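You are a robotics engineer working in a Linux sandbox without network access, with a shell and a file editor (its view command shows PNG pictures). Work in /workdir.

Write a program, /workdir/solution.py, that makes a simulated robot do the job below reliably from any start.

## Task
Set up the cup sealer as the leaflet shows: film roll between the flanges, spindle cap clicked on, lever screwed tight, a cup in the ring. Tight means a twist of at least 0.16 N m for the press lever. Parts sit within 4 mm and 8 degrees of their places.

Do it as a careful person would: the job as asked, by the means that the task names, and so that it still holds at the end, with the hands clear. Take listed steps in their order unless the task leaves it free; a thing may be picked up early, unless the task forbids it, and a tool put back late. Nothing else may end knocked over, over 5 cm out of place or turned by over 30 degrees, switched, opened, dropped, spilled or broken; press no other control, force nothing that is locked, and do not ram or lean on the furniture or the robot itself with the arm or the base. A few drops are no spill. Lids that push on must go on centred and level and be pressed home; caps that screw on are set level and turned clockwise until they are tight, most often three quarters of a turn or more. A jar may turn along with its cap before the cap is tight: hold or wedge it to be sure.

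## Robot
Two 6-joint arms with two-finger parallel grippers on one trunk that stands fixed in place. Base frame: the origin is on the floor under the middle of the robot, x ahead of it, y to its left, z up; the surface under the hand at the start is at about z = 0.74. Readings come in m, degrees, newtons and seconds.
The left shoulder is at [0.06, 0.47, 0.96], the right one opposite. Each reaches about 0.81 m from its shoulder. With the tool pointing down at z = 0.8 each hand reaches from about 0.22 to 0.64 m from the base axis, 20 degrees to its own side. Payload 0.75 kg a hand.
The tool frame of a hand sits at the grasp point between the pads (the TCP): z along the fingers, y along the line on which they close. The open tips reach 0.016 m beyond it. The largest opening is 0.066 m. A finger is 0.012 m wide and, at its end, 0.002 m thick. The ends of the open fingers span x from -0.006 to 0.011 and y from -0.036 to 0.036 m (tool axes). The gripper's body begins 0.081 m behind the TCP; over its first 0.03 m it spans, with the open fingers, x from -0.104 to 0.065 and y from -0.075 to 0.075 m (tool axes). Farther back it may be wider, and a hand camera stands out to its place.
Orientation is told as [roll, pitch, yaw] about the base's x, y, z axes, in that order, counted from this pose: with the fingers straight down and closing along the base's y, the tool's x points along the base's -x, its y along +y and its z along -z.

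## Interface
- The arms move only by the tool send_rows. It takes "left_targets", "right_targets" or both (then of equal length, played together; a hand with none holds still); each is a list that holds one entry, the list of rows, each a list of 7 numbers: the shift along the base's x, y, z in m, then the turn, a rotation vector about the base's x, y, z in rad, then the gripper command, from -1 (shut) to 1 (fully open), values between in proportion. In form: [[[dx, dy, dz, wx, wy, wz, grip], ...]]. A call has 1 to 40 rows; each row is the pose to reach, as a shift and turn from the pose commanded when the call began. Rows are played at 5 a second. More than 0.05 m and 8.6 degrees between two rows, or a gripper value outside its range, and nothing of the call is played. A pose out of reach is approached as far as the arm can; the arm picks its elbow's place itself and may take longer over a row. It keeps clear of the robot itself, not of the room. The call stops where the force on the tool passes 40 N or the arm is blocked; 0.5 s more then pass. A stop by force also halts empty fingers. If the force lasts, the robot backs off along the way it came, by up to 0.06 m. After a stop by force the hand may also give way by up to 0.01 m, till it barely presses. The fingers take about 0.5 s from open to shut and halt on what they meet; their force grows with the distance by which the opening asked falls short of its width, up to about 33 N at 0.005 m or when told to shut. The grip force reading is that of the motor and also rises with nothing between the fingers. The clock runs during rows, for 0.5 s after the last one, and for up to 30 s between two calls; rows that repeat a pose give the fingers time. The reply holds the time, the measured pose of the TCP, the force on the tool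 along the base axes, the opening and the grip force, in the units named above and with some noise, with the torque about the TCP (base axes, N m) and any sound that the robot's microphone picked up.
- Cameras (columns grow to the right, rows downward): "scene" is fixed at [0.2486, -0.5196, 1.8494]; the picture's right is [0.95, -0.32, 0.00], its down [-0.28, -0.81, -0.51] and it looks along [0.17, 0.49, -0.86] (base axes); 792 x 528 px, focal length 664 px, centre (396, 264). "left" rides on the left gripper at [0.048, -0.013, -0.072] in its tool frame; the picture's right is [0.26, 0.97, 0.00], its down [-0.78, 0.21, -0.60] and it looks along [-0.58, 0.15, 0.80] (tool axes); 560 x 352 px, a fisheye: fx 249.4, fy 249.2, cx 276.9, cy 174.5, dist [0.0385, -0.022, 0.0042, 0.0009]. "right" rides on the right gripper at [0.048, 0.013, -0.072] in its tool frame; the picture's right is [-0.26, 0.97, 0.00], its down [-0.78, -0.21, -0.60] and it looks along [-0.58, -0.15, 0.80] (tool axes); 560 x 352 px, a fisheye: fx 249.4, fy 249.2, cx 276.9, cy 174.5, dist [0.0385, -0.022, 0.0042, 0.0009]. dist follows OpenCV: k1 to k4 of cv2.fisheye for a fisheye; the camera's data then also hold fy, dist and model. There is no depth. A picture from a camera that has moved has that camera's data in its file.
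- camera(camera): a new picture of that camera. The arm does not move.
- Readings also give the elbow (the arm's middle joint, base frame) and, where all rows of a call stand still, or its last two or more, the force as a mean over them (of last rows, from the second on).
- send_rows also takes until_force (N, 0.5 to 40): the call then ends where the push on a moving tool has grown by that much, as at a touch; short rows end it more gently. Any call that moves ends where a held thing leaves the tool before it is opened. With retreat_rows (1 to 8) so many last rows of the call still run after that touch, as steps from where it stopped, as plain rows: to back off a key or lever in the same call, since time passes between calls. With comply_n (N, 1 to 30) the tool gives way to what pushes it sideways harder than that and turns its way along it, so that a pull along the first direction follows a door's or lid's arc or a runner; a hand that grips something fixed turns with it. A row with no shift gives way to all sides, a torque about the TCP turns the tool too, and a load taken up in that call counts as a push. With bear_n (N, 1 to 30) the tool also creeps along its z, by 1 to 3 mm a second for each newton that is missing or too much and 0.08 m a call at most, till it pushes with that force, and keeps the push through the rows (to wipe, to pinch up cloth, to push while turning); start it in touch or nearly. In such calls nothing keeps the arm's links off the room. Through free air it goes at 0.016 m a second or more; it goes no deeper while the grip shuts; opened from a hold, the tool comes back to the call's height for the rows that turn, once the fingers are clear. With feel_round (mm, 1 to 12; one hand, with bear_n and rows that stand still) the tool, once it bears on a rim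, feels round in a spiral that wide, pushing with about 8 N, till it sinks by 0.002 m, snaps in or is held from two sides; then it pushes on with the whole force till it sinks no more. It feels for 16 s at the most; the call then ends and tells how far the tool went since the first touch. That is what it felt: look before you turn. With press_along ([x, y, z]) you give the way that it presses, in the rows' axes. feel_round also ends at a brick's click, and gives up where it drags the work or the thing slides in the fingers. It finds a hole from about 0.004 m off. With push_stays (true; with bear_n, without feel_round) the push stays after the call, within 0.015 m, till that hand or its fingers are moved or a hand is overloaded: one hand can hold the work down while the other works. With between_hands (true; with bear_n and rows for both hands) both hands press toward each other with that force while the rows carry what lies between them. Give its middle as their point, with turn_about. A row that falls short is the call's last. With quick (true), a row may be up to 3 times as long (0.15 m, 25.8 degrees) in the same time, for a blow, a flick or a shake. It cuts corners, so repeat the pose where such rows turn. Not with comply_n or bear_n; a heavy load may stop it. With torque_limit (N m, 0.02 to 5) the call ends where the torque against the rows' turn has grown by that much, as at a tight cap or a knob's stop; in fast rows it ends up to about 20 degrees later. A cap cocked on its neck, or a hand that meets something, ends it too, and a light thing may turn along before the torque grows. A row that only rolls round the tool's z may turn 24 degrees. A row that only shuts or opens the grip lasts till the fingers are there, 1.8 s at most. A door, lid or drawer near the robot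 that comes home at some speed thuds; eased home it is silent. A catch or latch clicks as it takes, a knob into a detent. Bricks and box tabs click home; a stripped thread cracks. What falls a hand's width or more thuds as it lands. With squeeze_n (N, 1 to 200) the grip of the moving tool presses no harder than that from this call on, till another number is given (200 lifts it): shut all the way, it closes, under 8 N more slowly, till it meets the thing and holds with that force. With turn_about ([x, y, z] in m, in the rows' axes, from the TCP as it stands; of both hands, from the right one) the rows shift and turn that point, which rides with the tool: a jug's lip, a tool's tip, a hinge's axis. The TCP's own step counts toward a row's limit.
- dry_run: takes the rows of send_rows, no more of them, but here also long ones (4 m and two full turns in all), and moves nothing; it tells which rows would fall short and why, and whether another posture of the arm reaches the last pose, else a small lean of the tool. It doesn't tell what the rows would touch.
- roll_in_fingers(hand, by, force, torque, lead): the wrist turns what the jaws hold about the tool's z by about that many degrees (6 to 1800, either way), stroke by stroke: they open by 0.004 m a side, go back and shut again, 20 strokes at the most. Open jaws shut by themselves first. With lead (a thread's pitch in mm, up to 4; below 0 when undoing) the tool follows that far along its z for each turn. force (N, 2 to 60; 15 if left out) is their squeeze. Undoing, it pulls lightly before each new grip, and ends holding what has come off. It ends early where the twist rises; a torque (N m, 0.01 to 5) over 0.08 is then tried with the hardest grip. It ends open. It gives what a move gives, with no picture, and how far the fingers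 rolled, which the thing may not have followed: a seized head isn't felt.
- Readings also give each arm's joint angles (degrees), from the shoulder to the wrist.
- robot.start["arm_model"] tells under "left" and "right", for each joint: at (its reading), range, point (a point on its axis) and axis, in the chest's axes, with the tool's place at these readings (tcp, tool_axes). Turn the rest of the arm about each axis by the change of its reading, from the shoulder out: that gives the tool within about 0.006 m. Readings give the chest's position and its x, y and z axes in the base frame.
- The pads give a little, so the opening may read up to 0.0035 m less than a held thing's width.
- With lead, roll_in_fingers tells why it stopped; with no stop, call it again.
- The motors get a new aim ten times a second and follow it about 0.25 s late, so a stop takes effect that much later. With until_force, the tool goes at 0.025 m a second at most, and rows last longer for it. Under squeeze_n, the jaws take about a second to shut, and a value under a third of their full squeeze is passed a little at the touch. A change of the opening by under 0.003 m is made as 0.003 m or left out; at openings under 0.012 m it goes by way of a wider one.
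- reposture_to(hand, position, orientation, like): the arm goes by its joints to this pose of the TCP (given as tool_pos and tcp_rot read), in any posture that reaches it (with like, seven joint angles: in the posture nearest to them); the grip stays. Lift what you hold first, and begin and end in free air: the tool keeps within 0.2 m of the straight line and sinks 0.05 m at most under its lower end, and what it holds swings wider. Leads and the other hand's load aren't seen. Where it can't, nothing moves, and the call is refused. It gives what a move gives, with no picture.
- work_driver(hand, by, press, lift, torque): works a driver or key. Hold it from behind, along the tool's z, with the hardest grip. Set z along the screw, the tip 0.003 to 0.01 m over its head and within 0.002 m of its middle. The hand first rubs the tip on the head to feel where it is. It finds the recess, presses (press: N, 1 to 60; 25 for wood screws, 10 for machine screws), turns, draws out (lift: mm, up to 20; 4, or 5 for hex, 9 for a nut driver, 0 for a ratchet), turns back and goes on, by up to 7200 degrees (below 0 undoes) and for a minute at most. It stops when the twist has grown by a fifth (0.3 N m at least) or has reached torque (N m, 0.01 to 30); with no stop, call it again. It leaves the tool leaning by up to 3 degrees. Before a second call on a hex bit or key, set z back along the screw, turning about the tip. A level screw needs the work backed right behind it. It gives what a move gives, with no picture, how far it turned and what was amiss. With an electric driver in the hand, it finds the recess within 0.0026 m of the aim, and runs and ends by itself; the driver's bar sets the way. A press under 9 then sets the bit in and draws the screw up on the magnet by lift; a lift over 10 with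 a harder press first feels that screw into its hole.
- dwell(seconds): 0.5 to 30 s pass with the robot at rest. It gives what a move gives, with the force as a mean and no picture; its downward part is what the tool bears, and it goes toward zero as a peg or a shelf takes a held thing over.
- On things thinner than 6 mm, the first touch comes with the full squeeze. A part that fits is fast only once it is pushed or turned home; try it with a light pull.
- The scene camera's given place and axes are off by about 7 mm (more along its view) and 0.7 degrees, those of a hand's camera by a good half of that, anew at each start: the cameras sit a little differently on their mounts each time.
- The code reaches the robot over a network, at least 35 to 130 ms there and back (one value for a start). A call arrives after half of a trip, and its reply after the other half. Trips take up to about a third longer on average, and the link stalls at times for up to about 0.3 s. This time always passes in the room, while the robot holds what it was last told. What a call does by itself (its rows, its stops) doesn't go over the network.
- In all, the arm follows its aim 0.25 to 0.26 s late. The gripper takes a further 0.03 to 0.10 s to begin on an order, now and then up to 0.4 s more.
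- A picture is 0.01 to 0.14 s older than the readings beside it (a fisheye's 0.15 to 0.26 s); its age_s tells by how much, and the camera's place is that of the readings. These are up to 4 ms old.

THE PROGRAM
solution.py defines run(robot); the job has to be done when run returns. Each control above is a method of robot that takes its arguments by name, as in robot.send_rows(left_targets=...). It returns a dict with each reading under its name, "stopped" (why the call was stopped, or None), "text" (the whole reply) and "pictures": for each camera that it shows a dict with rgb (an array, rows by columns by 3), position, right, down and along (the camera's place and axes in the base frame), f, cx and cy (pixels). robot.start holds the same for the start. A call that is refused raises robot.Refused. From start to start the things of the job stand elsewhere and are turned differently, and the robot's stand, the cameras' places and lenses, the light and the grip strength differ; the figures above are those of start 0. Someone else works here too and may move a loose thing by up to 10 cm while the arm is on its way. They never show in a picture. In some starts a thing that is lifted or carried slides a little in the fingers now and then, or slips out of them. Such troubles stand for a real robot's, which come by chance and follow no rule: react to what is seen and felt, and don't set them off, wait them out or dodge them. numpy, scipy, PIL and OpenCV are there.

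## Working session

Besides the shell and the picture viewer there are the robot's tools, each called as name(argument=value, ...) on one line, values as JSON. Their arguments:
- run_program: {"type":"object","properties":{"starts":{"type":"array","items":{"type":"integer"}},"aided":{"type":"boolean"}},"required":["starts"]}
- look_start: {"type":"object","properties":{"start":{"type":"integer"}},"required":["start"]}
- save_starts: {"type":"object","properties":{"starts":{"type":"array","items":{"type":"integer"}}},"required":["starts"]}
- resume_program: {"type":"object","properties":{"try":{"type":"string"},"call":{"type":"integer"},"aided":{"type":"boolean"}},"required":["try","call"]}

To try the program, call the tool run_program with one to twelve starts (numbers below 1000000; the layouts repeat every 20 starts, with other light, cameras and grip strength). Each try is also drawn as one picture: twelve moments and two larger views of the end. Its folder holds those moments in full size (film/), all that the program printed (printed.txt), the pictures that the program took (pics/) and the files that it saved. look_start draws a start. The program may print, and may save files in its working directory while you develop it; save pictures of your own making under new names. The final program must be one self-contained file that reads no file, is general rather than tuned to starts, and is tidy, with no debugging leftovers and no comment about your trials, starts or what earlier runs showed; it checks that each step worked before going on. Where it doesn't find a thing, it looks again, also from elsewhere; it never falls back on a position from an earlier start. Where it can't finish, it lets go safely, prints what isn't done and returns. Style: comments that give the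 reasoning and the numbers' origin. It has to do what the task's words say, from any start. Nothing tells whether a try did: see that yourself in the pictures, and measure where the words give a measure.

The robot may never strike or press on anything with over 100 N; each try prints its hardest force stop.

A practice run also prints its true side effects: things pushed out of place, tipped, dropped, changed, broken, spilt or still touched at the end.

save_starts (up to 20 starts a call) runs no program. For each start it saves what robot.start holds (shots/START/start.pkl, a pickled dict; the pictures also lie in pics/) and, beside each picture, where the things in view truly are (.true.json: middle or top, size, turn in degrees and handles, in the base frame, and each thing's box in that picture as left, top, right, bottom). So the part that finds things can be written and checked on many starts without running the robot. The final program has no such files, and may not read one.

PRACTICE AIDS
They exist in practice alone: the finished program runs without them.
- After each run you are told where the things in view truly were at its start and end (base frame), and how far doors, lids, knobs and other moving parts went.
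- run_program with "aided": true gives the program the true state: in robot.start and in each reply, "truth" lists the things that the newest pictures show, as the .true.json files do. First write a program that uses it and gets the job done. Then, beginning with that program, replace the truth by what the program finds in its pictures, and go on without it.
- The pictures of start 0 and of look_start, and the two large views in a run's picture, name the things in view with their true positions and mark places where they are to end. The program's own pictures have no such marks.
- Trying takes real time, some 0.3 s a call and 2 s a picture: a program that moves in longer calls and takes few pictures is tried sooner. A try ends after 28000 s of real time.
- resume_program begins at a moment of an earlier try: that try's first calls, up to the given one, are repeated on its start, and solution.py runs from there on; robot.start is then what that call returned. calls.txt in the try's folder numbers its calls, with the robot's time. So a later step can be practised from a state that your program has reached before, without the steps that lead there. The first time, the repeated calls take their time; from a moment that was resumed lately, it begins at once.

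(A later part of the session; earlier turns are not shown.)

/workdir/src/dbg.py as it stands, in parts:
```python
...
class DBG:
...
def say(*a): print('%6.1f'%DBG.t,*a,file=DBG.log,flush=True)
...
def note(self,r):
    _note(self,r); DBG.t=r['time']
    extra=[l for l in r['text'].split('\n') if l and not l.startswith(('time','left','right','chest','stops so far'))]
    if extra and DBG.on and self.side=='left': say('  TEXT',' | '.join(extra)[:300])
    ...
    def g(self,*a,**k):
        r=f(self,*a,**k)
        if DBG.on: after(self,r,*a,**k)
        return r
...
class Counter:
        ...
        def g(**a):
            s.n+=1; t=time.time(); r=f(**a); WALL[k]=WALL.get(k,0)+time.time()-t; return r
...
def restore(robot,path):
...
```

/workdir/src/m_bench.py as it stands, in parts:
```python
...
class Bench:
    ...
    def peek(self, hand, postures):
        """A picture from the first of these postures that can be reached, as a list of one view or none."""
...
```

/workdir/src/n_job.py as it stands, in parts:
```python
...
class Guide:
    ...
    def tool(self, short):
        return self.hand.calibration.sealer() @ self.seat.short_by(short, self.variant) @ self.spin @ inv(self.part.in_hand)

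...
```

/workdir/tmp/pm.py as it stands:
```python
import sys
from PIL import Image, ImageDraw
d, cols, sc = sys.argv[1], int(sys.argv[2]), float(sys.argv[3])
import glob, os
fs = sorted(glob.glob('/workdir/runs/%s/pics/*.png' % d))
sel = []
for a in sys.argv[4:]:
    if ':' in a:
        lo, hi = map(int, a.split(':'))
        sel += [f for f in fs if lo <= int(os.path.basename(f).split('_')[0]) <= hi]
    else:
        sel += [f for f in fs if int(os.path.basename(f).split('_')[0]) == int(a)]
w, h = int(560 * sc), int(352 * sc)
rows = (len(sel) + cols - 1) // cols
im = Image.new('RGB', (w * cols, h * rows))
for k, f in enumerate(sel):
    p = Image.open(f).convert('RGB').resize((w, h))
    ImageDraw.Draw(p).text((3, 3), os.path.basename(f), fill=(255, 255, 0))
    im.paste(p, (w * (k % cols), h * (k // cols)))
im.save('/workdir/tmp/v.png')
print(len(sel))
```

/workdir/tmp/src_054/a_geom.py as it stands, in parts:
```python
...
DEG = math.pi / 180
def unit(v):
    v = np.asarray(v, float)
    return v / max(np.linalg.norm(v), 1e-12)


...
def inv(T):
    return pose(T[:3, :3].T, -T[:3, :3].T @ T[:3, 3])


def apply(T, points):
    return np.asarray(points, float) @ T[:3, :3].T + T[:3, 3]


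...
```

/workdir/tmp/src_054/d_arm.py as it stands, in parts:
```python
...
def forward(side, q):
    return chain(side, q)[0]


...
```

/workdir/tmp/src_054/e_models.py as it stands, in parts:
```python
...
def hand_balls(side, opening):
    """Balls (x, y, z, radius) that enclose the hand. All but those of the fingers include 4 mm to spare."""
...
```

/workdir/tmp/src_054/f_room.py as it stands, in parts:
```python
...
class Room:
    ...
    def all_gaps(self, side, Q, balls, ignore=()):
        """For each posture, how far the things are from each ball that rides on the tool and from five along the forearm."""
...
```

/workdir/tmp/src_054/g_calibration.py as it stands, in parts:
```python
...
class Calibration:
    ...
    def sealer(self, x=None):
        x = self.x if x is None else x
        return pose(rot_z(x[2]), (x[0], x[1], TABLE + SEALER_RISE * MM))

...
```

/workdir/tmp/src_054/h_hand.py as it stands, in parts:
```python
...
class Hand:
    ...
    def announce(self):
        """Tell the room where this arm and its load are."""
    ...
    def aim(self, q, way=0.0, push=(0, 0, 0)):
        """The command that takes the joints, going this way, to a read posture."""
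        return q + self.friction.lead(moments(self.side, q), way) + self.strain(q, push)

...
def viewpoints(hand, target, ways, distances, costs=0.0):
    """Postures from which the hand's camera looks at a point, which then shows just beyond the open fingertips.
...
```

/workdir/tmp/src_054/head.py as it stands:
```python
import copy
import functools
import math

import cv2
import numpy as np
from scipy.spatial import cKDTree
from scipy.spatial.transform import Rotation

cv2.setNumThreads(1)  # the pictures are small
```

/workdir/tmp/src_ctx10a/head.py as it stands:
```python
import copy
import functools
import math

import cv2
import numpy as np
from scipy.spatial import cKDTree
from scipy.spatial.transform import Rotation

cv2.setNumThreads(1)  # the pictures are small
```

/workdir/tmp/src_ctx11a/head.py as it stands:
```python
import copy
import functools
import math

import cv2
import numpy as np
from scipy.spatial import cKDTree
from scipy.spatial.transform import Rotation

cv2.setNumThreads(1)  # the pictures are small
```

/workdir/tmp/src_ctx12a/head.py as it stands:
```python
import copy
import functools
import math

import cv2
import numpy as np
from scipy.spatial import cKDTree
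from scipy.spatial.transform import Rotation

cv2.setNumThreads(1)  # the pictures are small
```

```bash
cd /workdir && awk '$2>250 && $2<270' runs/056_start313/calls.txt; cat src/l_plan.py | sed -n 1,150p
```

```text
84 252.1 s send_rows
85 253.8 s send_rows
86 256.2 s send_rows
87 264.0 s send_rows
88 266.0 s send_rows
89 267.2 s send_rows
90 268.6 s send_rows
# ---------------------------------------------------------------- choosing a grip

# What each joint should have to spare. A nearly straight elbow or wrist makes the hand's place unsteady.
SPARE = np.array([10, 10, 22, 10, 14, 10]) * DEG
TIGHTEST = -0.2  # the least comfort with which a part that is already in the fingers is put in
LAST_RESORT, ASTRAY, HOPELESS = 0.05, -1.2, -5


def comfort(hand, runs, opening, ignore=()):
    """How well an arm manages runs of tool poses: 1 with enough to spare at every joint and 10 mm all round
    (4 mm for the fingers), below 0 not at all."""
    Q = hand.posture(runs)
    rating = np.minimum((np.minimum(Q - LOWEST, HIGHEST - Q) / SPARE).min((-1, -2)), 2.0)
    rating[np.abs(np.diff(Q, axis=-2)).max((-1, -2), initial=0) > 60 * DEG] = -1
    balls = hand_balls(hand.side, opening)
    balls[:FINGER_BALLS, 3] -= 6 * MM
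    ignore = (*ignore, *(name for name in hand.room.things if name.startswith(tuple(SENSE))))  # the other arm will make way
    for k in range(Q.shape[-2]):
        good = rating > TIGHTEST
        if good.any():
            rating[good] = np.minimum(rating[good], hand.room.gaps(hand.side, Q[good][:, k], balls, ignore) / 0.01)
    return rating


def merit(*comforts, cost=0.0):
    """Chiefly the least of some comforts, up to 1; far below 0 where one of them is nil."""
    least = functools.reduce(np.minimum, comforts)
    return np.where(least > 0, np.minimum(least, 1) + 0.05 * sum(comforts) - cost, -9)


def best_index(ratings):
    return np.unravel_index(ratings.argmax(), ratings.shape)


def backed(tools):
    """Runs that lead to these tool poses along the fingers."""
    return tools[..., None, :, :] @ shifts(np.outer((0, 0.3, 0.6, 1), (0, 0, -STAND_OFF)))


def spun(part, poses):
    """The poses at every turn about a round part's axis, along a new first dimension."""
    angles = np.arange(0, 360, 10) * DEG if part.is_round else [0.0]
    return twists(np.outer(angles, (0, 0, 1, 0, 0, 0)))[:, None] @ poses


def rate_taking(hand, tools, opening):
    """The comfort of going in to these grips. Those within 15 mm and 20 degrees of one that has failed are a last resort."""
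    rating = comfort(hand, backed(tools), opening)
    for missed in hand.missed:
        off = inv(missed) @ tools
        alike = (np.linalg.norm(off[..., :3, 3], axis=-1) < 0.015) & (np.minimum(off[..., 2, 2], np.abs(off[..., 1, 1])) > 0.94)
        rating[alike] = np.minimum(rating[alike], LAST_RESORT)
    return rating


def rate_picking(hand, part, grips):
    tools = part.pose @ spun(part, grips.poses)
    lifted = shifts(np.outer((0.5, 1), EZ * LIFT)) @ tools[..., None, :, :]
    # The command leads the hand by up to 8 mm, and the robot won't follow one that meets its own platform.
    led = comfort(hand, shift(-0.008 * EX) @ backed(tools), grips.opening, set(hand.room.things) - {"furniture"})
    return np.min([rate_taking(hand, tools, grips.opening), comfort(hand, lifted, grips.width, (part.name,)),
                   np.maximum(led, LAST_RESORT)], axis=0)


def rate_moving(hand, part, places, in_part, width):
    """For tool poses in the part's frame: the comfort of taking the part through some places and leaving it at the last."""
    runs = places @ in_part[..., None, :, :]
    return np.minimum(comfort(hand, runs, width, (part.name,)), comfort(hand, backed(runs[..., -1, :, :]), width + 0.008, (part.name,)))


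def rate_placing(hand, part, seat, in_part, grips):
    """The comfort of putting the part safely in a seat, for each of the seat's variants along a new first dimension."""
    worths = np.full(len(seat.worths), -1) if grips.in_bore and seat.play else seat.worths  # no room for the spindle
    return np.array([np.minimum(rate_moving(hand, part, hand.calibration.sealer() @ seat.approach(variant), in_part, grips.width), worth)
                     for variant, worth in enumerate(worths)])


def choose_grip(hands, part, seat):
    """The merit, the hand, the family of grips and the tool pose in the part's frame that best serve both picking and
    placing. The merit is under ASTRAY if the grip serves for picking only, and under HOPELESS if there is none."""
    options = [(-9, None, None, None)]
    for hand in hands:
        for grips in part.grips:
            picking = rate_picking(hand, part, grips)
            usable = np.flatnonzero(picking.max(0) > 0)
            if len(usable):
                in_part, picking, costs = spun(part, grips.poses[usable]), picking[:, usable], grips.costs[usable]
                placing = rate_placing(hand, part, seat, in_part, grips).max((0, 1))
                ratings = np.maximum(merit(picking.max(0), placing, cost=costs), merit(picking.max(0), cost=costs) - 3)
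                k = ratings.argmax()
                options.append((ratings[k], hand, grips, in_part[picking[:, k].argmax(), k]))
    return max(options, key=lambda option: option[0])


def choose_handover(giver, seat):
    """How the other hand best takes a held part over: the merit, the giving tool's pose, the family of grips and the taking
    tool's pose in the part's frame. If none of its grips serves for the seat, the part will have to be handed back."""
    part, taker, room, options = giver.held, giver.other, giver.room, [(-9, None, None, None)]
    # The hands meet in front of the sealer, where both reach in many ways.
    tools = twists(np.c_[Rotation.random(5000, random_state=3).as_rotvec(), room.lots.uniform((0.25, -0.2, 0.9), (0.5, 0.25, 1.2), (5000, 3))])
    tools = tools[tools[:, 1, 2] * SENSE[giver.side] > 0]
    tools = tools[room.distance((tools @ part.in_hand)[:, :3] @ (*part.centre, 1), room.own["left"] + room.own["right"]) > 0.07]
    tools = tools[comfort(giver, backed(tools), OPEN, (part.name,)) > 0.9][:250]
    giving = hand_shape(giver.opening + 0.013)
    for grips in part.grips:
        in_part, balls = spun(part, grips.poses), hand_balls(taker.side, grips.opening)
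        serves = rate_placing(taker, part, seat, in_part, grips).max((0, 1)).clip(0, 1)

        def gaps(shape, poses):
            centres = balls[:, :3] @ poses[..., :3, :3].swapaxes(-1, -2) + poses[..., None, :3, 3]
            return (shape.distance(centres.reshape(-1, 3)).reshape(centres.shape[:-1]) - balls[:, 3]).min(-1)

        # The hands keep apart while the one comes and while the other goes.
        held = part.in_hand @ in_part
        apart_by = np.minimum(gaps(giving, backed(held)).min(-1), gaps(giving, shift((0, 0, 0.5 * STAND_OFF)) @ held))
        worth = merit(np.minimum(apart_by / 0.02, 2), np.minimum(1 + gaps(part.shape, in_part[0]) / 0.004, 1), cost=grips.costs - 1.5 * serves)
        best = np.argsort((room.lots.uniform(0, 0.1, worth.shape) - worth).ravel())[:60]
        takers = tools[:, None] @ held.reshape(-1, 4, 4)[best]
        # With each wrist on its own side, the forearms can't cross.
        wrists = (takers[..., 1, 3] - HAND * takers[..., 1, 2]) - (tools[:, 1, 3] - HAND * tools[:, 1, 2])[:, None]
        ratings = worth.ravel()[best] + merit(comfort(taker, backed(takers), grips.opening, (part.name,)),
                                              np.minimum(wrists * SENSE[giver.side] / 0.1 - 2, 1)) - 1
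        i, k = best_index(ratings)
        options.append((ratings[i, k], tools[i], grips, in_part.reshape(-1, 4, 4)[best[k]]))
    return max(options, key=lambda option: option[0])


def choose_slide(hands, part, short):
    """For a part that is `short` of its seat: how near to it the best new grip brings it, the hand, the family
    of grips and the tool pose in the part's frame."""
    options = [(-9, None, None, None, None)]
    for hand in hands:
        for grips in part.grips:
            in_part = spun(part, grips.poses)
            costs = np.broadcast_to(grips.costs, in_part.shape[:2])
            taking = rate_taking(hand, part.pose @ in_part, grips.opening)
            in_part, costs, taking = in_part[taking > 0], 0.3 * costs[taking > 0], taking[taking > 0]
            costs += 3 * np.maximum(WELL_BENT - 6 * DEG - hand.posture(part.pose @ in_part)[:, 2], 0)
            for end in np.arange(0, max(short - 0.012 * part.is_round, MM), 0.012) if len(taking) else []:
                places = np.array([hand.calibration.sealer() @ part.seat.short_by(d) for d in np.linspace(short, end, 4)])
                moving = rate_moving(hand, part, places @ spin_of(part, inv(places[0]) @ part.pose), in_part, grips.width)
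                ratings = merit(taking, moving, cost=costs + 0.3 * (end > 0) + 0.6 * end / short)
                options.append((ratings.max(), end, hand, grips, in_part[ratings.argmax()]))
    return max(options, key=lambda option: option[0])


def choose_stroke(hands, part):
    """The longest clockwise stroke, up to 100 degrees, with which a hand can turn a standing part by its first family of
    grips: its angle, the hand and the tool pose in the part's frame at which it begins."""
    grips, options = part.grips[0], []
```

```bash
cd /workdir && cat > src/try3.py <<'E'

def again(robot,path):
    b=restore(robot,path); b.whim=0
    for h in b.hands: h.note(robot.start); h.held=None; h.grip=round(h.opening,3); h.command=forward(h.side,h.aim(h.read)); h.adrift=True; h.announce()
    return b
def run(robot):
    b=again(robot,'056_start313/film_roll'); R,L=b.hands
    b.room.things.pop('inner flange')
    S=inv(b.calibration.sealer())
    say('tool',apply(S,L.tool[:3,3])*1000,'x',L.tool[:3,0]*100,'y',L.tool[:3,1]*100,'z',L.tool[:3,2]*100,'q',L.q/DEG,'F',L.force)
    balls=hand_balls('left',L.opening); g=b.room.all_gaps('left',L.q,balls)[0]
    for k in np.argsort(g)[:6]: say(k,g[k]*1000,balls[k]*1000 if k<len(balls) else '',apply(S@L.tool,balls[k,:3])*1000 if k<len(balls) else '')
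    robot.camera(camera='left'); robot.camera(camera='scene')
    t=apply(L.tool,(0,0,-0.06))
    for way in ((0,1,-0.1),(0.5,0.8,-0.1),(0.2,0.7,-0.7)):
        b.peek(R,viewpoints(R,t,[unit(np.array(way))],(0.23,0.29,0.36)))
E
./build.sh src/dbg.py src/try3.py
```

```text
(no output)
```

resume_program(try="056_start313", call=88, aided=true)

```text
start 313: the program ran to its end; ended at 285 s after 9 calls; force stops 2, the hardest at 56 N; side effects: sealer inner is still touched; picture: runs/058_start313/film.png
truly, at the start (base frame, m): orange flange middle [0.507, -0.138, 0.788], turned 85.0 degrees; orange flange middle [0.5, -0.22, 0.788], turned 85.0 degrees; film roll middle [0.368, -0.099, 0.776], turned 170.0 degrees; steel roller middle [0.68, 0.241, 0.766], turned 104.0 degrees; blue winder middle [0.603, 0.33, 0.766], turned 83.0 degrees; drip pan middle [0.357, 0.526, 0.756], turned 4.0 degrees; cup ring middle [0.333, 0.293, 0.75], turned -89.0 degrees; plastic cup middle [0.476, 0.304, 0.792], turned -82.0 degrees; spindle cap middle [0.566, -0.29, 0.768], turned -93.0 degrees; press lever middle [0.571, 0.596, 0.753], turned 145.0 degrees; roll rest middle [0.368, -0.099, 0.746], turned -101.0 degrees
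truly, at the end (base frame, m): orange flange middle [0.615, 0.029, 1.055], turned 178.0 degrees; orange flange middle [0.5, -0.219, 0.788], turned 85.0 degrees; film roll middle [0.368, -0.099, 0.776], turned 170.0 degrees; blue winder middle [0.603, 0.33, 0.766], turned 83.0 degrees; drip pan middle [0.357, 0.526, 0.756], turned 4.0 degrees; cup ring middle [0.333, 0.293, 0.75], turned -89.0 degrees; plastic cup middle [0.476, 0.304, 0.792], turned -82.0 degrees; spindle cap middle [0.566, -0.29, 0.768], turned -93.0 degrees; press lever middle [0.571, 0.596, 0.753], turned 145.0 degrees; flange rest middle [0.504, -0.178, 0.753], turned -95.0 degrees; leaflet middle [0.773, -0.202, 0.873], turned -73.0 degrees
```

```bash
cd /workdir && cut -c1-200 runs/058_start313/log.txt; python3 tmp/pm.py 058_start313 2 1.3 1:200
```

```text
 266.0   TEXT stopped in row 7 (left hand): the force on the tool passed its limit at 42 N (the readings are from after the stop); the commanded pose is now the measured one
 266.0 tool [ 93.3 -77.8 330.5] x [  0.6  -7.4 -99.7] y [ 2.3 99.7 -7.4] z [100.   -2.3   0.7] q [ 55.1  43.7  58.8 -99.6  54.8 110. ] F [ 4.8 -1.5 -0.4]
 266.0 49 -6.908160590702246 [ 52. -13. -80.  18.] [ 13.5 -93.6 279. ]
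 266.0 50 -4.123409747394304 [ 40. -13. -97.  18.] [ -3.6 -92.5 290.9]
 266.0 1 13.926675916191686 [ 6.   2.6 13.   2.5] [106.4 -75.8 324.5]
 266.0 15 14.15987335976788 [ 6.  -2.6 13.   2.5] [106.3 -81.  324.8]
 266.0 0 16.359119513606817 [ 1.   2.6 13.   2.5] [106.4 -75.4 329.4]
 266.0 14 16.636358269161477 [ 1.  -2.6 13.   2.5] [106.3 -80.6 329.8]
 273.3   travel r [  24.   19.   76.   55.   58. -112.] err [ 0.2  0.2  0.4  0.2  0.1 -0.3]
 277.5   travel r [ 34.   5.  95.  51.  39. -54.] err [ 0.1  0.2 -0.2 -0.  -0.3  0.1]
 285.3   travel r [  44.    8.   77.   -2.   36. -136.] err [ 0.2  0.4 -0.2 -0.5  0.1  0.3]
5
```

View /workdir/tmp/v.png

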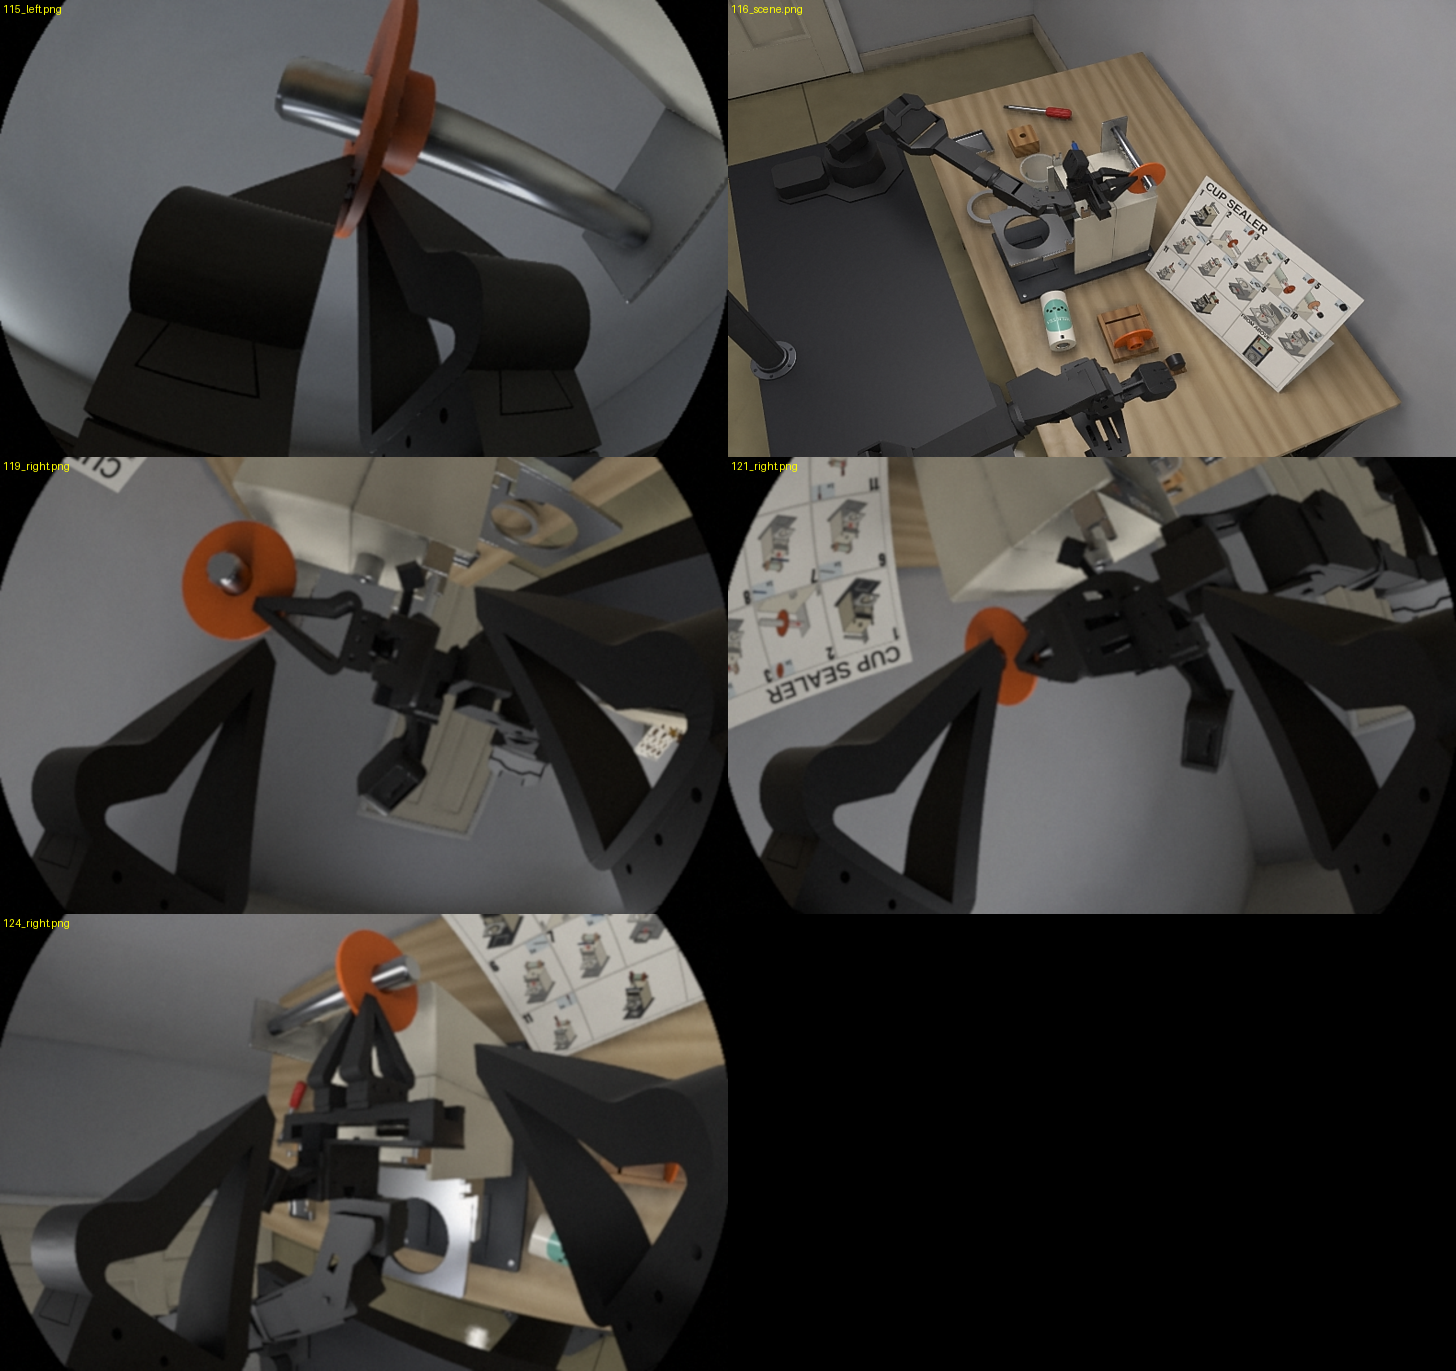

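```bash
cd /workdir && cat build.sh && wc -l src/[a-n]_*.py && grep -n "linspace" src/[a-n]_*.py
```

```text
#!/bin/bash
# build.sh [extra files]: solution.py = modules + extras
cd /workdir; cat src/head.py src/[a-z]_*.py "$@" > solution.py; python3 -m py_compile solution.py
   103 src/a_geom.py
   161 src/b_shape.py
   274 src/c_view.py
    82 src/d_arm.py
   146 src/e_models.py
   111 src/f_room.py
    80 src/g_calibration.py
   325 src/h_hand.py
    40 src/i_scene.py
   220 src/j_parts.py
   132 src/k_kit.py
   231 src/l_plan.py
   226 src/m_bench.py
   510 src/n_job.py
  2641 total
src/b_shape.py:142:                balls.append(np.linspace(*np.c_[centres, radii], count + 2)[1:-1])
src/e_models.py:137:    share = np.linspace(0, 1, 7)[:, None, None, None]
src/f_room.py:27:        forearm = elbows[:, None] + (wrists - elbows)[:, None] * np.linspace(0.25, 0.85, 5)[:, None]
src/f_room.py:61:            Q = np.linspace(a, b, int(effort(a - b) / (0.4 * margin + 0.005)) + 3)
src/j_parts.py:48:    return np.c_[np.zeros((count, 2)), np.linspace(low, high, count)]
src/k_kit.py:45:        run = [self.short_by(d, variant) for d in np.linspace(self.mouth + RUN_UP, self.safe, 4)]
src/l_plan.py:140:                places = np.array([hand.calibration.sealer() @ part.seat.short_by(d) for d in np.linspace(short, end, 4)])
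src/l_plan.py:193:        for gone in np.linspace(0, short, math.ceil(short / self.STEP) + 1)[1:]:
src/n_job.py:463:            places = np.array([self.tool(d) for d in np.linspace(safe, end, 4)]) @ self.part.in_hand
```

```bash
cd /workdir && cat src/l_plan.py
```

```text
# ---------------------------------------------------------------- choosing a grip

# What each joint should have to spare. A nearly straight elbow or wrist makes the hand's place unsteady.
SPARE = np.array([10, 10, 22, 10, 14, 10]) * DEG
TIGHTEST = -0.2  # the least comfort with which a part that is already in the fingers is put in
LAST_RESORT, ASTRAY, HOPELESS = 0.05, -1.2, -5


def comfort(hand, runs, opening, ignore=()):
    """How well an arm manages runs of tool poses: 1 with enough to spare at every joint and 10 mm all round
    (4 mm for the fingers), below 0 not at all."""
    Q = hand.posture(runs)
    rating = np.minimum((np.minimum(Q - LOWEST, HIGHEST - Q) / SPARE).min((-1, -2)), 2.0)
    rating[np.abs(np.diff(Q, axis=-2)).max((-1, -2), initial=0) > 60 * DEG] = -1
    balls = hand_balls(hand.side, opening)
    balls[:FINGER_BALLS, 3] -= 6 * MM
    ignore = (*ignore, *(name for name in hand.room.things if name.startswith(tuple(SENSE))))  # the other arm will make way
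    for k in range(Q.shape[-2]):
        good = rating > TIGHTEST
        if good.any():
            rating[good] = np.minimum(rating[good], hand.room.gaps(hand.side, Q[good][:, k], balls, ignore) / 0.01)
    return rating


def merit(*comforts, cost=0.0):
    """Chiefly the least of some comforts, up to 1; far below 0 where one of them is nil."""
    least = functools.reduce(np.minimum, comforts)
    return np.where(least > 0, np.minimum(least, 1) + 0.05 * sum(comforts) - cost, -9)


def best_index(ratings):
    return np.unravel_index(ratings.argmax(), ratings.shape)


def backed(tools):
    """Runs that lead to these tool poses along the fingers."""
    return tools[..., None, :, :] @ shifts(np.outer((0, 0.3, 0.6, 1), (0, 0, -STAND_OFF)))


def spun(part, poses):
    """The poses at every turn about a round part's axis, along a new first dimension."""
    angles = np.arange(0, 360, 10) * DEG if part.is_round else [0.0]
    return twists(np.outer(angles, (0, 0, 1, 0, 0, 0)))[:, None] @ poses


def rate_taking(hand, tools, opening):
    """The comfort of going in to these grips. Those within 15 mm and 20 degrees of one that has failed are a last resort."""
    rating = comfort(hand, backed(tools), opening)
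    for missed in hand.missed:
        off = inv(missed) @ tools
        alike = (np.linalg.norm(off[..., :3, 3], axis=-1) < 0.015) & (np.minimum(off[..., 2, 2], np.abs(off[..., 1, 1])) > 0.94)
        rating[alike] = np.minimum(rating[alike], LAST_RESORT)
    return rating


def rate_picking(hand, part, grips):
    tools = part.pose @ spun(part, grips.poses)
    lifted = shifts(np.outer((0.5, 1), EZ * LIFT)) @ tools[..., None, :, :]
    # The command leads the hand by up to 8 mm, and the robot won't follow one that meets its own platform.
    led = comfort(hand, shift(-0.008 * EX) @ backed(tools), grips.opening, set(hand.room.things) - {"furniture"})
    return np.min([rate_taking(hand, tools, grips.opening), comfort(hand, lifted, grips.width, (part.name,)),
                   np.maximum(led, LAST_RESORT)], axis=0)


def rate_moving(hand, part, places, in_part, width):
    """For tool poses in the part's frame: the comfort of taking the part through some places and leaving it at the last."""
    runs = places @ in_part[..., None, :, :]
    return np.minimum(comfort(hand, runs, width, (part.name,)), comfort(hand, backed(runs[..., -1, :, :]), width + 0.008, (part.name,)))


def rate_placing(hand, part, seat, in_part, grips):
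    """The comfort of putting the part safely in a seat, for each of the seat's variants along a new first dimension."""
    worths = np.full(len(seat.worths), -1) if grips.in_bore and seat.play else seat.worths  # no room for the spindle
    return np.array([np.minimum(rate_moving(hand, part, hand.calibration.sealer() @ seat.approach(variant), in_part, grips.width), worth)
                     for variant, worth in enumerate(worths)])


def choose_grip(hands, part, seat):
    """The merit, the hand, the family of grips and the tool pose in the part's frame that best serve both picking and
    placing. The merit is under ASTRAY if the grip serves for picking only, and under HOPELESS if there is none."""
    options = [(-9, None, None, None)]
    for hand in hands:
        for grips in part.grips:
            picking = rate_picking(hand, part, grips)
            usable = np.flatnonzero(picking.max(0) > 0)
            if len(usable):
                in_part, picking, costs = spun(part, grips.poses[usable]), picking[:, usable], grips.costs[usable]
                placing = rate_placing(hand, part, seat, in_part, grips).max((0, 1))
                ratings = np.maximum(merit(picking.max(0), placing, cost=costs), merit(picking.max(0), cost=costs) - 3)
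                k = ratings.argmax()
                options.append((ratings[k], hand, grips, in_part[picking[:, k].argmax(), k]))
    return max(options, key=lambda option: option[0])


def choose_handover(giver, seat):
    """How the other hand best takes a held part over: the merit, the giving tool's pose, the family of grips and the taking
    tool's pose in the part's frame. If none of its grips serves for the seat, the part will have to be handed back."""
    part, taker, room, options = giver.held, giver.other, giver.room, [(-9, None, None, None)]
    # The hands meet in front of the sealer, where both reach in many ways.
    tools = twists(np.c_[Rotation.random(5000, random_state=3).as_rotvec(), room.lots.uniform((0.25, -0.2, 0.9), (0.5, 0.25, 1.2), (5000, 3))])
    tools = tools[tools[:, 1, 2] * SENSE[giver.side] > 0]
    tools = tools[room.distance((tools @ part.in_hand)[:, :3] @ (*part.centre, 1), room.own["left"] + room.own["right"]) > 0.07]
    tools = tools[comfort(giver, backed(tools), OPEN, (part.name,)) > 0.9][:250]
    giving = hand_shape(giver.opening + 0.013)
    for grips in part.grips:
        in_part, balls = spun(part, grips.poses), hand_balls(taker.side, grips.opening)
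        serves = rate_placing(taker, part, seat, in_part, grips).max((0, 1)).clip(0, 1)

        def gaps(shape, poses):
            centres = balls[:, :3] @ poses[..., :3, :3].swapaxes(-1, -2) + poses[..., None, :3, 3]
            return (shape.distance(centres.reshape(-1, 3)).reshape(centres.shape[:-1]) - balls[:, 3]).min(-1)

        # The hands keep apart while the one comes and while the other goes.
        held = part.in_hand @ in_part
        apart_by = np.minimum(gaps(giving, backed(held)).min(-1), gaps(giving, shift((0, 0, 0.5 * STAND_OFF)) @ held))
        worth = merit(np.minimum(apart_by / 0.02, 2), np.minimum(1 + gaps(part.shape, in_part[0]) / 0.004, 1), cost=grips.costs - 1.5 * serves)
        best = np.argsort((room.lots.uniform(0, 0.1, worth.shape) - worth).ravel())[:60]
        takers = tools[:, None] @ held.reshape(-1, 4, 4)[best]
        # With each wrist on its own side, the forearms can't cross.
        wrists = (takers[..., 1, 3] - HAND * takers[..., 1, 2]) - (tools[:, 1, 3] - HAND * tools[:, 1, 2])[:, None]
        ratings = worth.ravel()[best] + merit(comfort(taker, backed(takers), grips.opening, (part.name,)),
                                              np.minimum(wrists * SENSE[giver.side] / 0.1 - 2, 1)) - 1
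        i, k = best_index(ratings)
        options.append((ratings[i, k], tools[i], grips, in_part.reshape(-1, 4, 4)[best[k]]))
    return max(options, key=lambda option: option[0])


def choose_slide(hands, part, short):
    """For a part that is `short` of its seat: how near to it the best new grip brings it, the hand, the family
    of grips and the tool pose in the part's frame."""
    options = [(-9, None, None, None, None)]
    for hand in hands:
        for grips in part.grips:
            in_part = spun(part, grips.poses)
            costs = np.broadcast_to(grips.costs, in_part.shape[:2])
            taking = rate_taking(hand, part.pose @ in_part, grips.opening)
            in_part, costs, taking = in_part[taking > 0], 0.3 * costs[taking > 0], taking[taking > 0]
            costs += 3 * np.maximum(WELL_BENT - 6 * DEG - hand.posture(part.pose @ in_part)[:, 2], 0)
            for end in np.arange(0, max(short - 0.012 * part.is_round, MM), 0.012) if len(taking) else []:
                places = np.array([hand.calibration.sealer() @ part.seat.short_by(d) for d in np.linspace(short, end, 4)])
                moving = rate_moving(hand, part, places @ spin_of(part, inv(places[0]) @ part.pose), in_part, grips.width)
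                ratings = merit(taking, moving, cost=costs + 0.3 * (end > 0) + 0.6 * end / short)
                options.append((ratings.max(), end, hand, grips, in_part[ratings.argmax()]))
    return max(options, key=lambda option: option[0])


def choose_stroke(hands, part):
    """The longest clockwise stroke, up to 100 degrees, with which a hand can turn a standing part by its first family of
    grips: its angle, the hand and the tool pose in the part's frame at which it begins."""
    grips, options = part.grips[0], []
    for hand in hands:
        in_part = spun(part, grips.poses)[::-1]
        tools = part.pose @ in_part
        steps = comfort(hand, np.stack([tools, np.roll(tools, -1, axis=0)], axis=2), grips.opening, (part.name,))
        steps[effort(hand.posture(tools) - hand.posture(np.roll(tools, -1, axis=0))) > 0.15] = -1  # near a wrist flip
        least, elbows = rate_taking(hand, tools, grips.opening), hand.posture(tools)[..., 2]
        for count in range(1, 11):
            least = np.minimum(least, np.roll(steps, 1 - count, axis=0))
            elbows = np.minimum(elbows, np.roll(elbows, -1, axis=0))
            # The strain of a tight handle adds to the friction's reading, so the elbow has to be better bent than elsewhere.
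            ratings = merit(least, cost=0.2 * grips.costs - 0.35 * math.log(count) + 2 * np.maximum(WELL_BENT + 12 * DEG - elbows, 0))
            options.append((ratings.max(), count * 10 * DEG, hand, in_part[best_index(ratings)]))
    rating, angle, hand, in_part = max(options, key=lambda option: option[0])
    if rating < -1:
        raise Trouble("neither hand can turn the %s" % part.name)
    return angle, hand, in_part


class Poke:
    """A push with a fingertip that brings a part, `short` of its seat, nearer to it. Under the tray the hand's lean
    has to change on the way, so the best start is bred from random ones and then followed as far as it goes."""

    STEP, GAP = 0.008, 0.007

    def __init__(self, hand, part, short):
        self.hand, self.part, self.lots, spread = hand, part, hand.room.lots, part.spread
        self.way = hand.calibration.sealer()[:3, :3] @ part.seat.way
        turns = twists(np.c_[Rotation.random(9000, random_state=2).as_rotvec(), np.zeros((9000, 3))])
        # Close to the robot only a push from the side fits, and so narrowly that chance would seldom hit on it.
        sideways = [frame(leaning(-EZ, np.cross(EZ, self.way), lean), side * self.way) for lean in range(-72, 73, 4) for side in (-1, 1)]
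        turns = np.r_[turns[(turns[:, 2, 2] < 0.1) & (turns[:, :3, 2] @ self.way > 0)], np.repeat(sideways, 16, axis=0)]
        buttons = apply(part.pose, part.buttons)[self.lots.integers(len(part.buttons), size=len(turns))]
        tips = np.outer(self.lots.choice((-0.5, 0.5), len(turns)), (0, spread, 0)) + (3.5 * MM, 0, TIP - 2 * MM)
        for scatter in np.array([8, 4, 2, 1.5]) * DEG:
            tools, costs = self._touching(turns, buttons, tips)
            ratings = np.minimum(comfort(hand, self._along(tools, [0, min(short, self.STEP)]), spread, (part.name,)),
                                 comfort(hand, backed(shift(-self.GAP * self.way) @ tools), spread)).clip(max=1.2) - costs
            best = np.repeat(np.argsort(-ratings)[:40], 12)
            self.rating, self.path = ratings[best[0]], [tools[best[0]]]
            turn, button, tip = turns[best[0]], buttons[best[0]], tips[best[0]]
            turns, buttons, tips = self._scattered(turns[best], scatter), buttons[best], tips[best]
        self.end = short
        for gone in np.linspace(0, short, math.ceil(short / self.STEP) + 1)[1:]:
            turns = self._scattered(np.tile(turn, (120, 1, 1)), 3 * DEG)
            tools, costs = self._touching(turns, button[None], tip[None])
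            tools = self._along(tools, [gone])
            ratings = np.minimum(comfort(hand, tools, spread, (part.name,)), 1.2) - costs - 0.01 * (np.arange(120) > 0)
            if ratings.max() < min(0.4, self.rating - 0.1):
                break
            turn, self.end, self.rating = turns[ratings.argmax()], short - gone, min(self.rating, ratings.max())
            self.path.append(tools[ratings.argmax(), 0])
        self.merit = self.rating - 0.3 * (self.end > 0) - self.end / short if self.rating > 0 and self.end < short else -9

    def _scattered(self, turns, scatter):
        """The turns, all but the first a little changed."""
        changes = self.lots.normal(0, scatter, (len(turns), 6)) * (1, 1, 1, 0, 0, 0)
        changes[0] = 0
        return twists(changes) @ turns

    def _along(self, tools, distances):
        return shifts(np.outer(distances, self.way)) @ tools[:, None]

    def _touching(self, turns, buttons, tips):
        """The tool poses at which the fingers just touch the part, and their costs: a straight push is best,
        and it has to be the tip that touches."""
        tools, left = shifts(buttons - 0.02 * self.way) @ turns @ shifts(-tips), np.full(len(turns), 0.02)
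        balls = hand_balls(self.hand.side, self.part.spread)[:FINGER_BALLS]
        for _ in range(3):
            local = inv(self.part.pose) @ tools
            centres = balls[:, :3] @ local[:, :3, :3].transpose(0, 2, 1) + local[:, None, :3, 3]
            gaps = (self.part.shape.distance(centres.reshape(-1, 3)).reshape(len(tools), -1) - balls[:, 3]).min(1)
            tools[:, :3, 3] += np.outer(gaps, self.way)
            left -= gaps
        return tools, 0.15 * (1 - turns[:, :3, 2] @ self.way) + 100 * np.maximum(left - 0.012, 0)


def spin_of(part, T):
    """The turn about a round part's axis that comes nearest to T."""
    return pose(rot_z(math.atan2(T[1, 0] - T[0, 1], T[0, 0] + T[1, 1]) * part.is_round))
```

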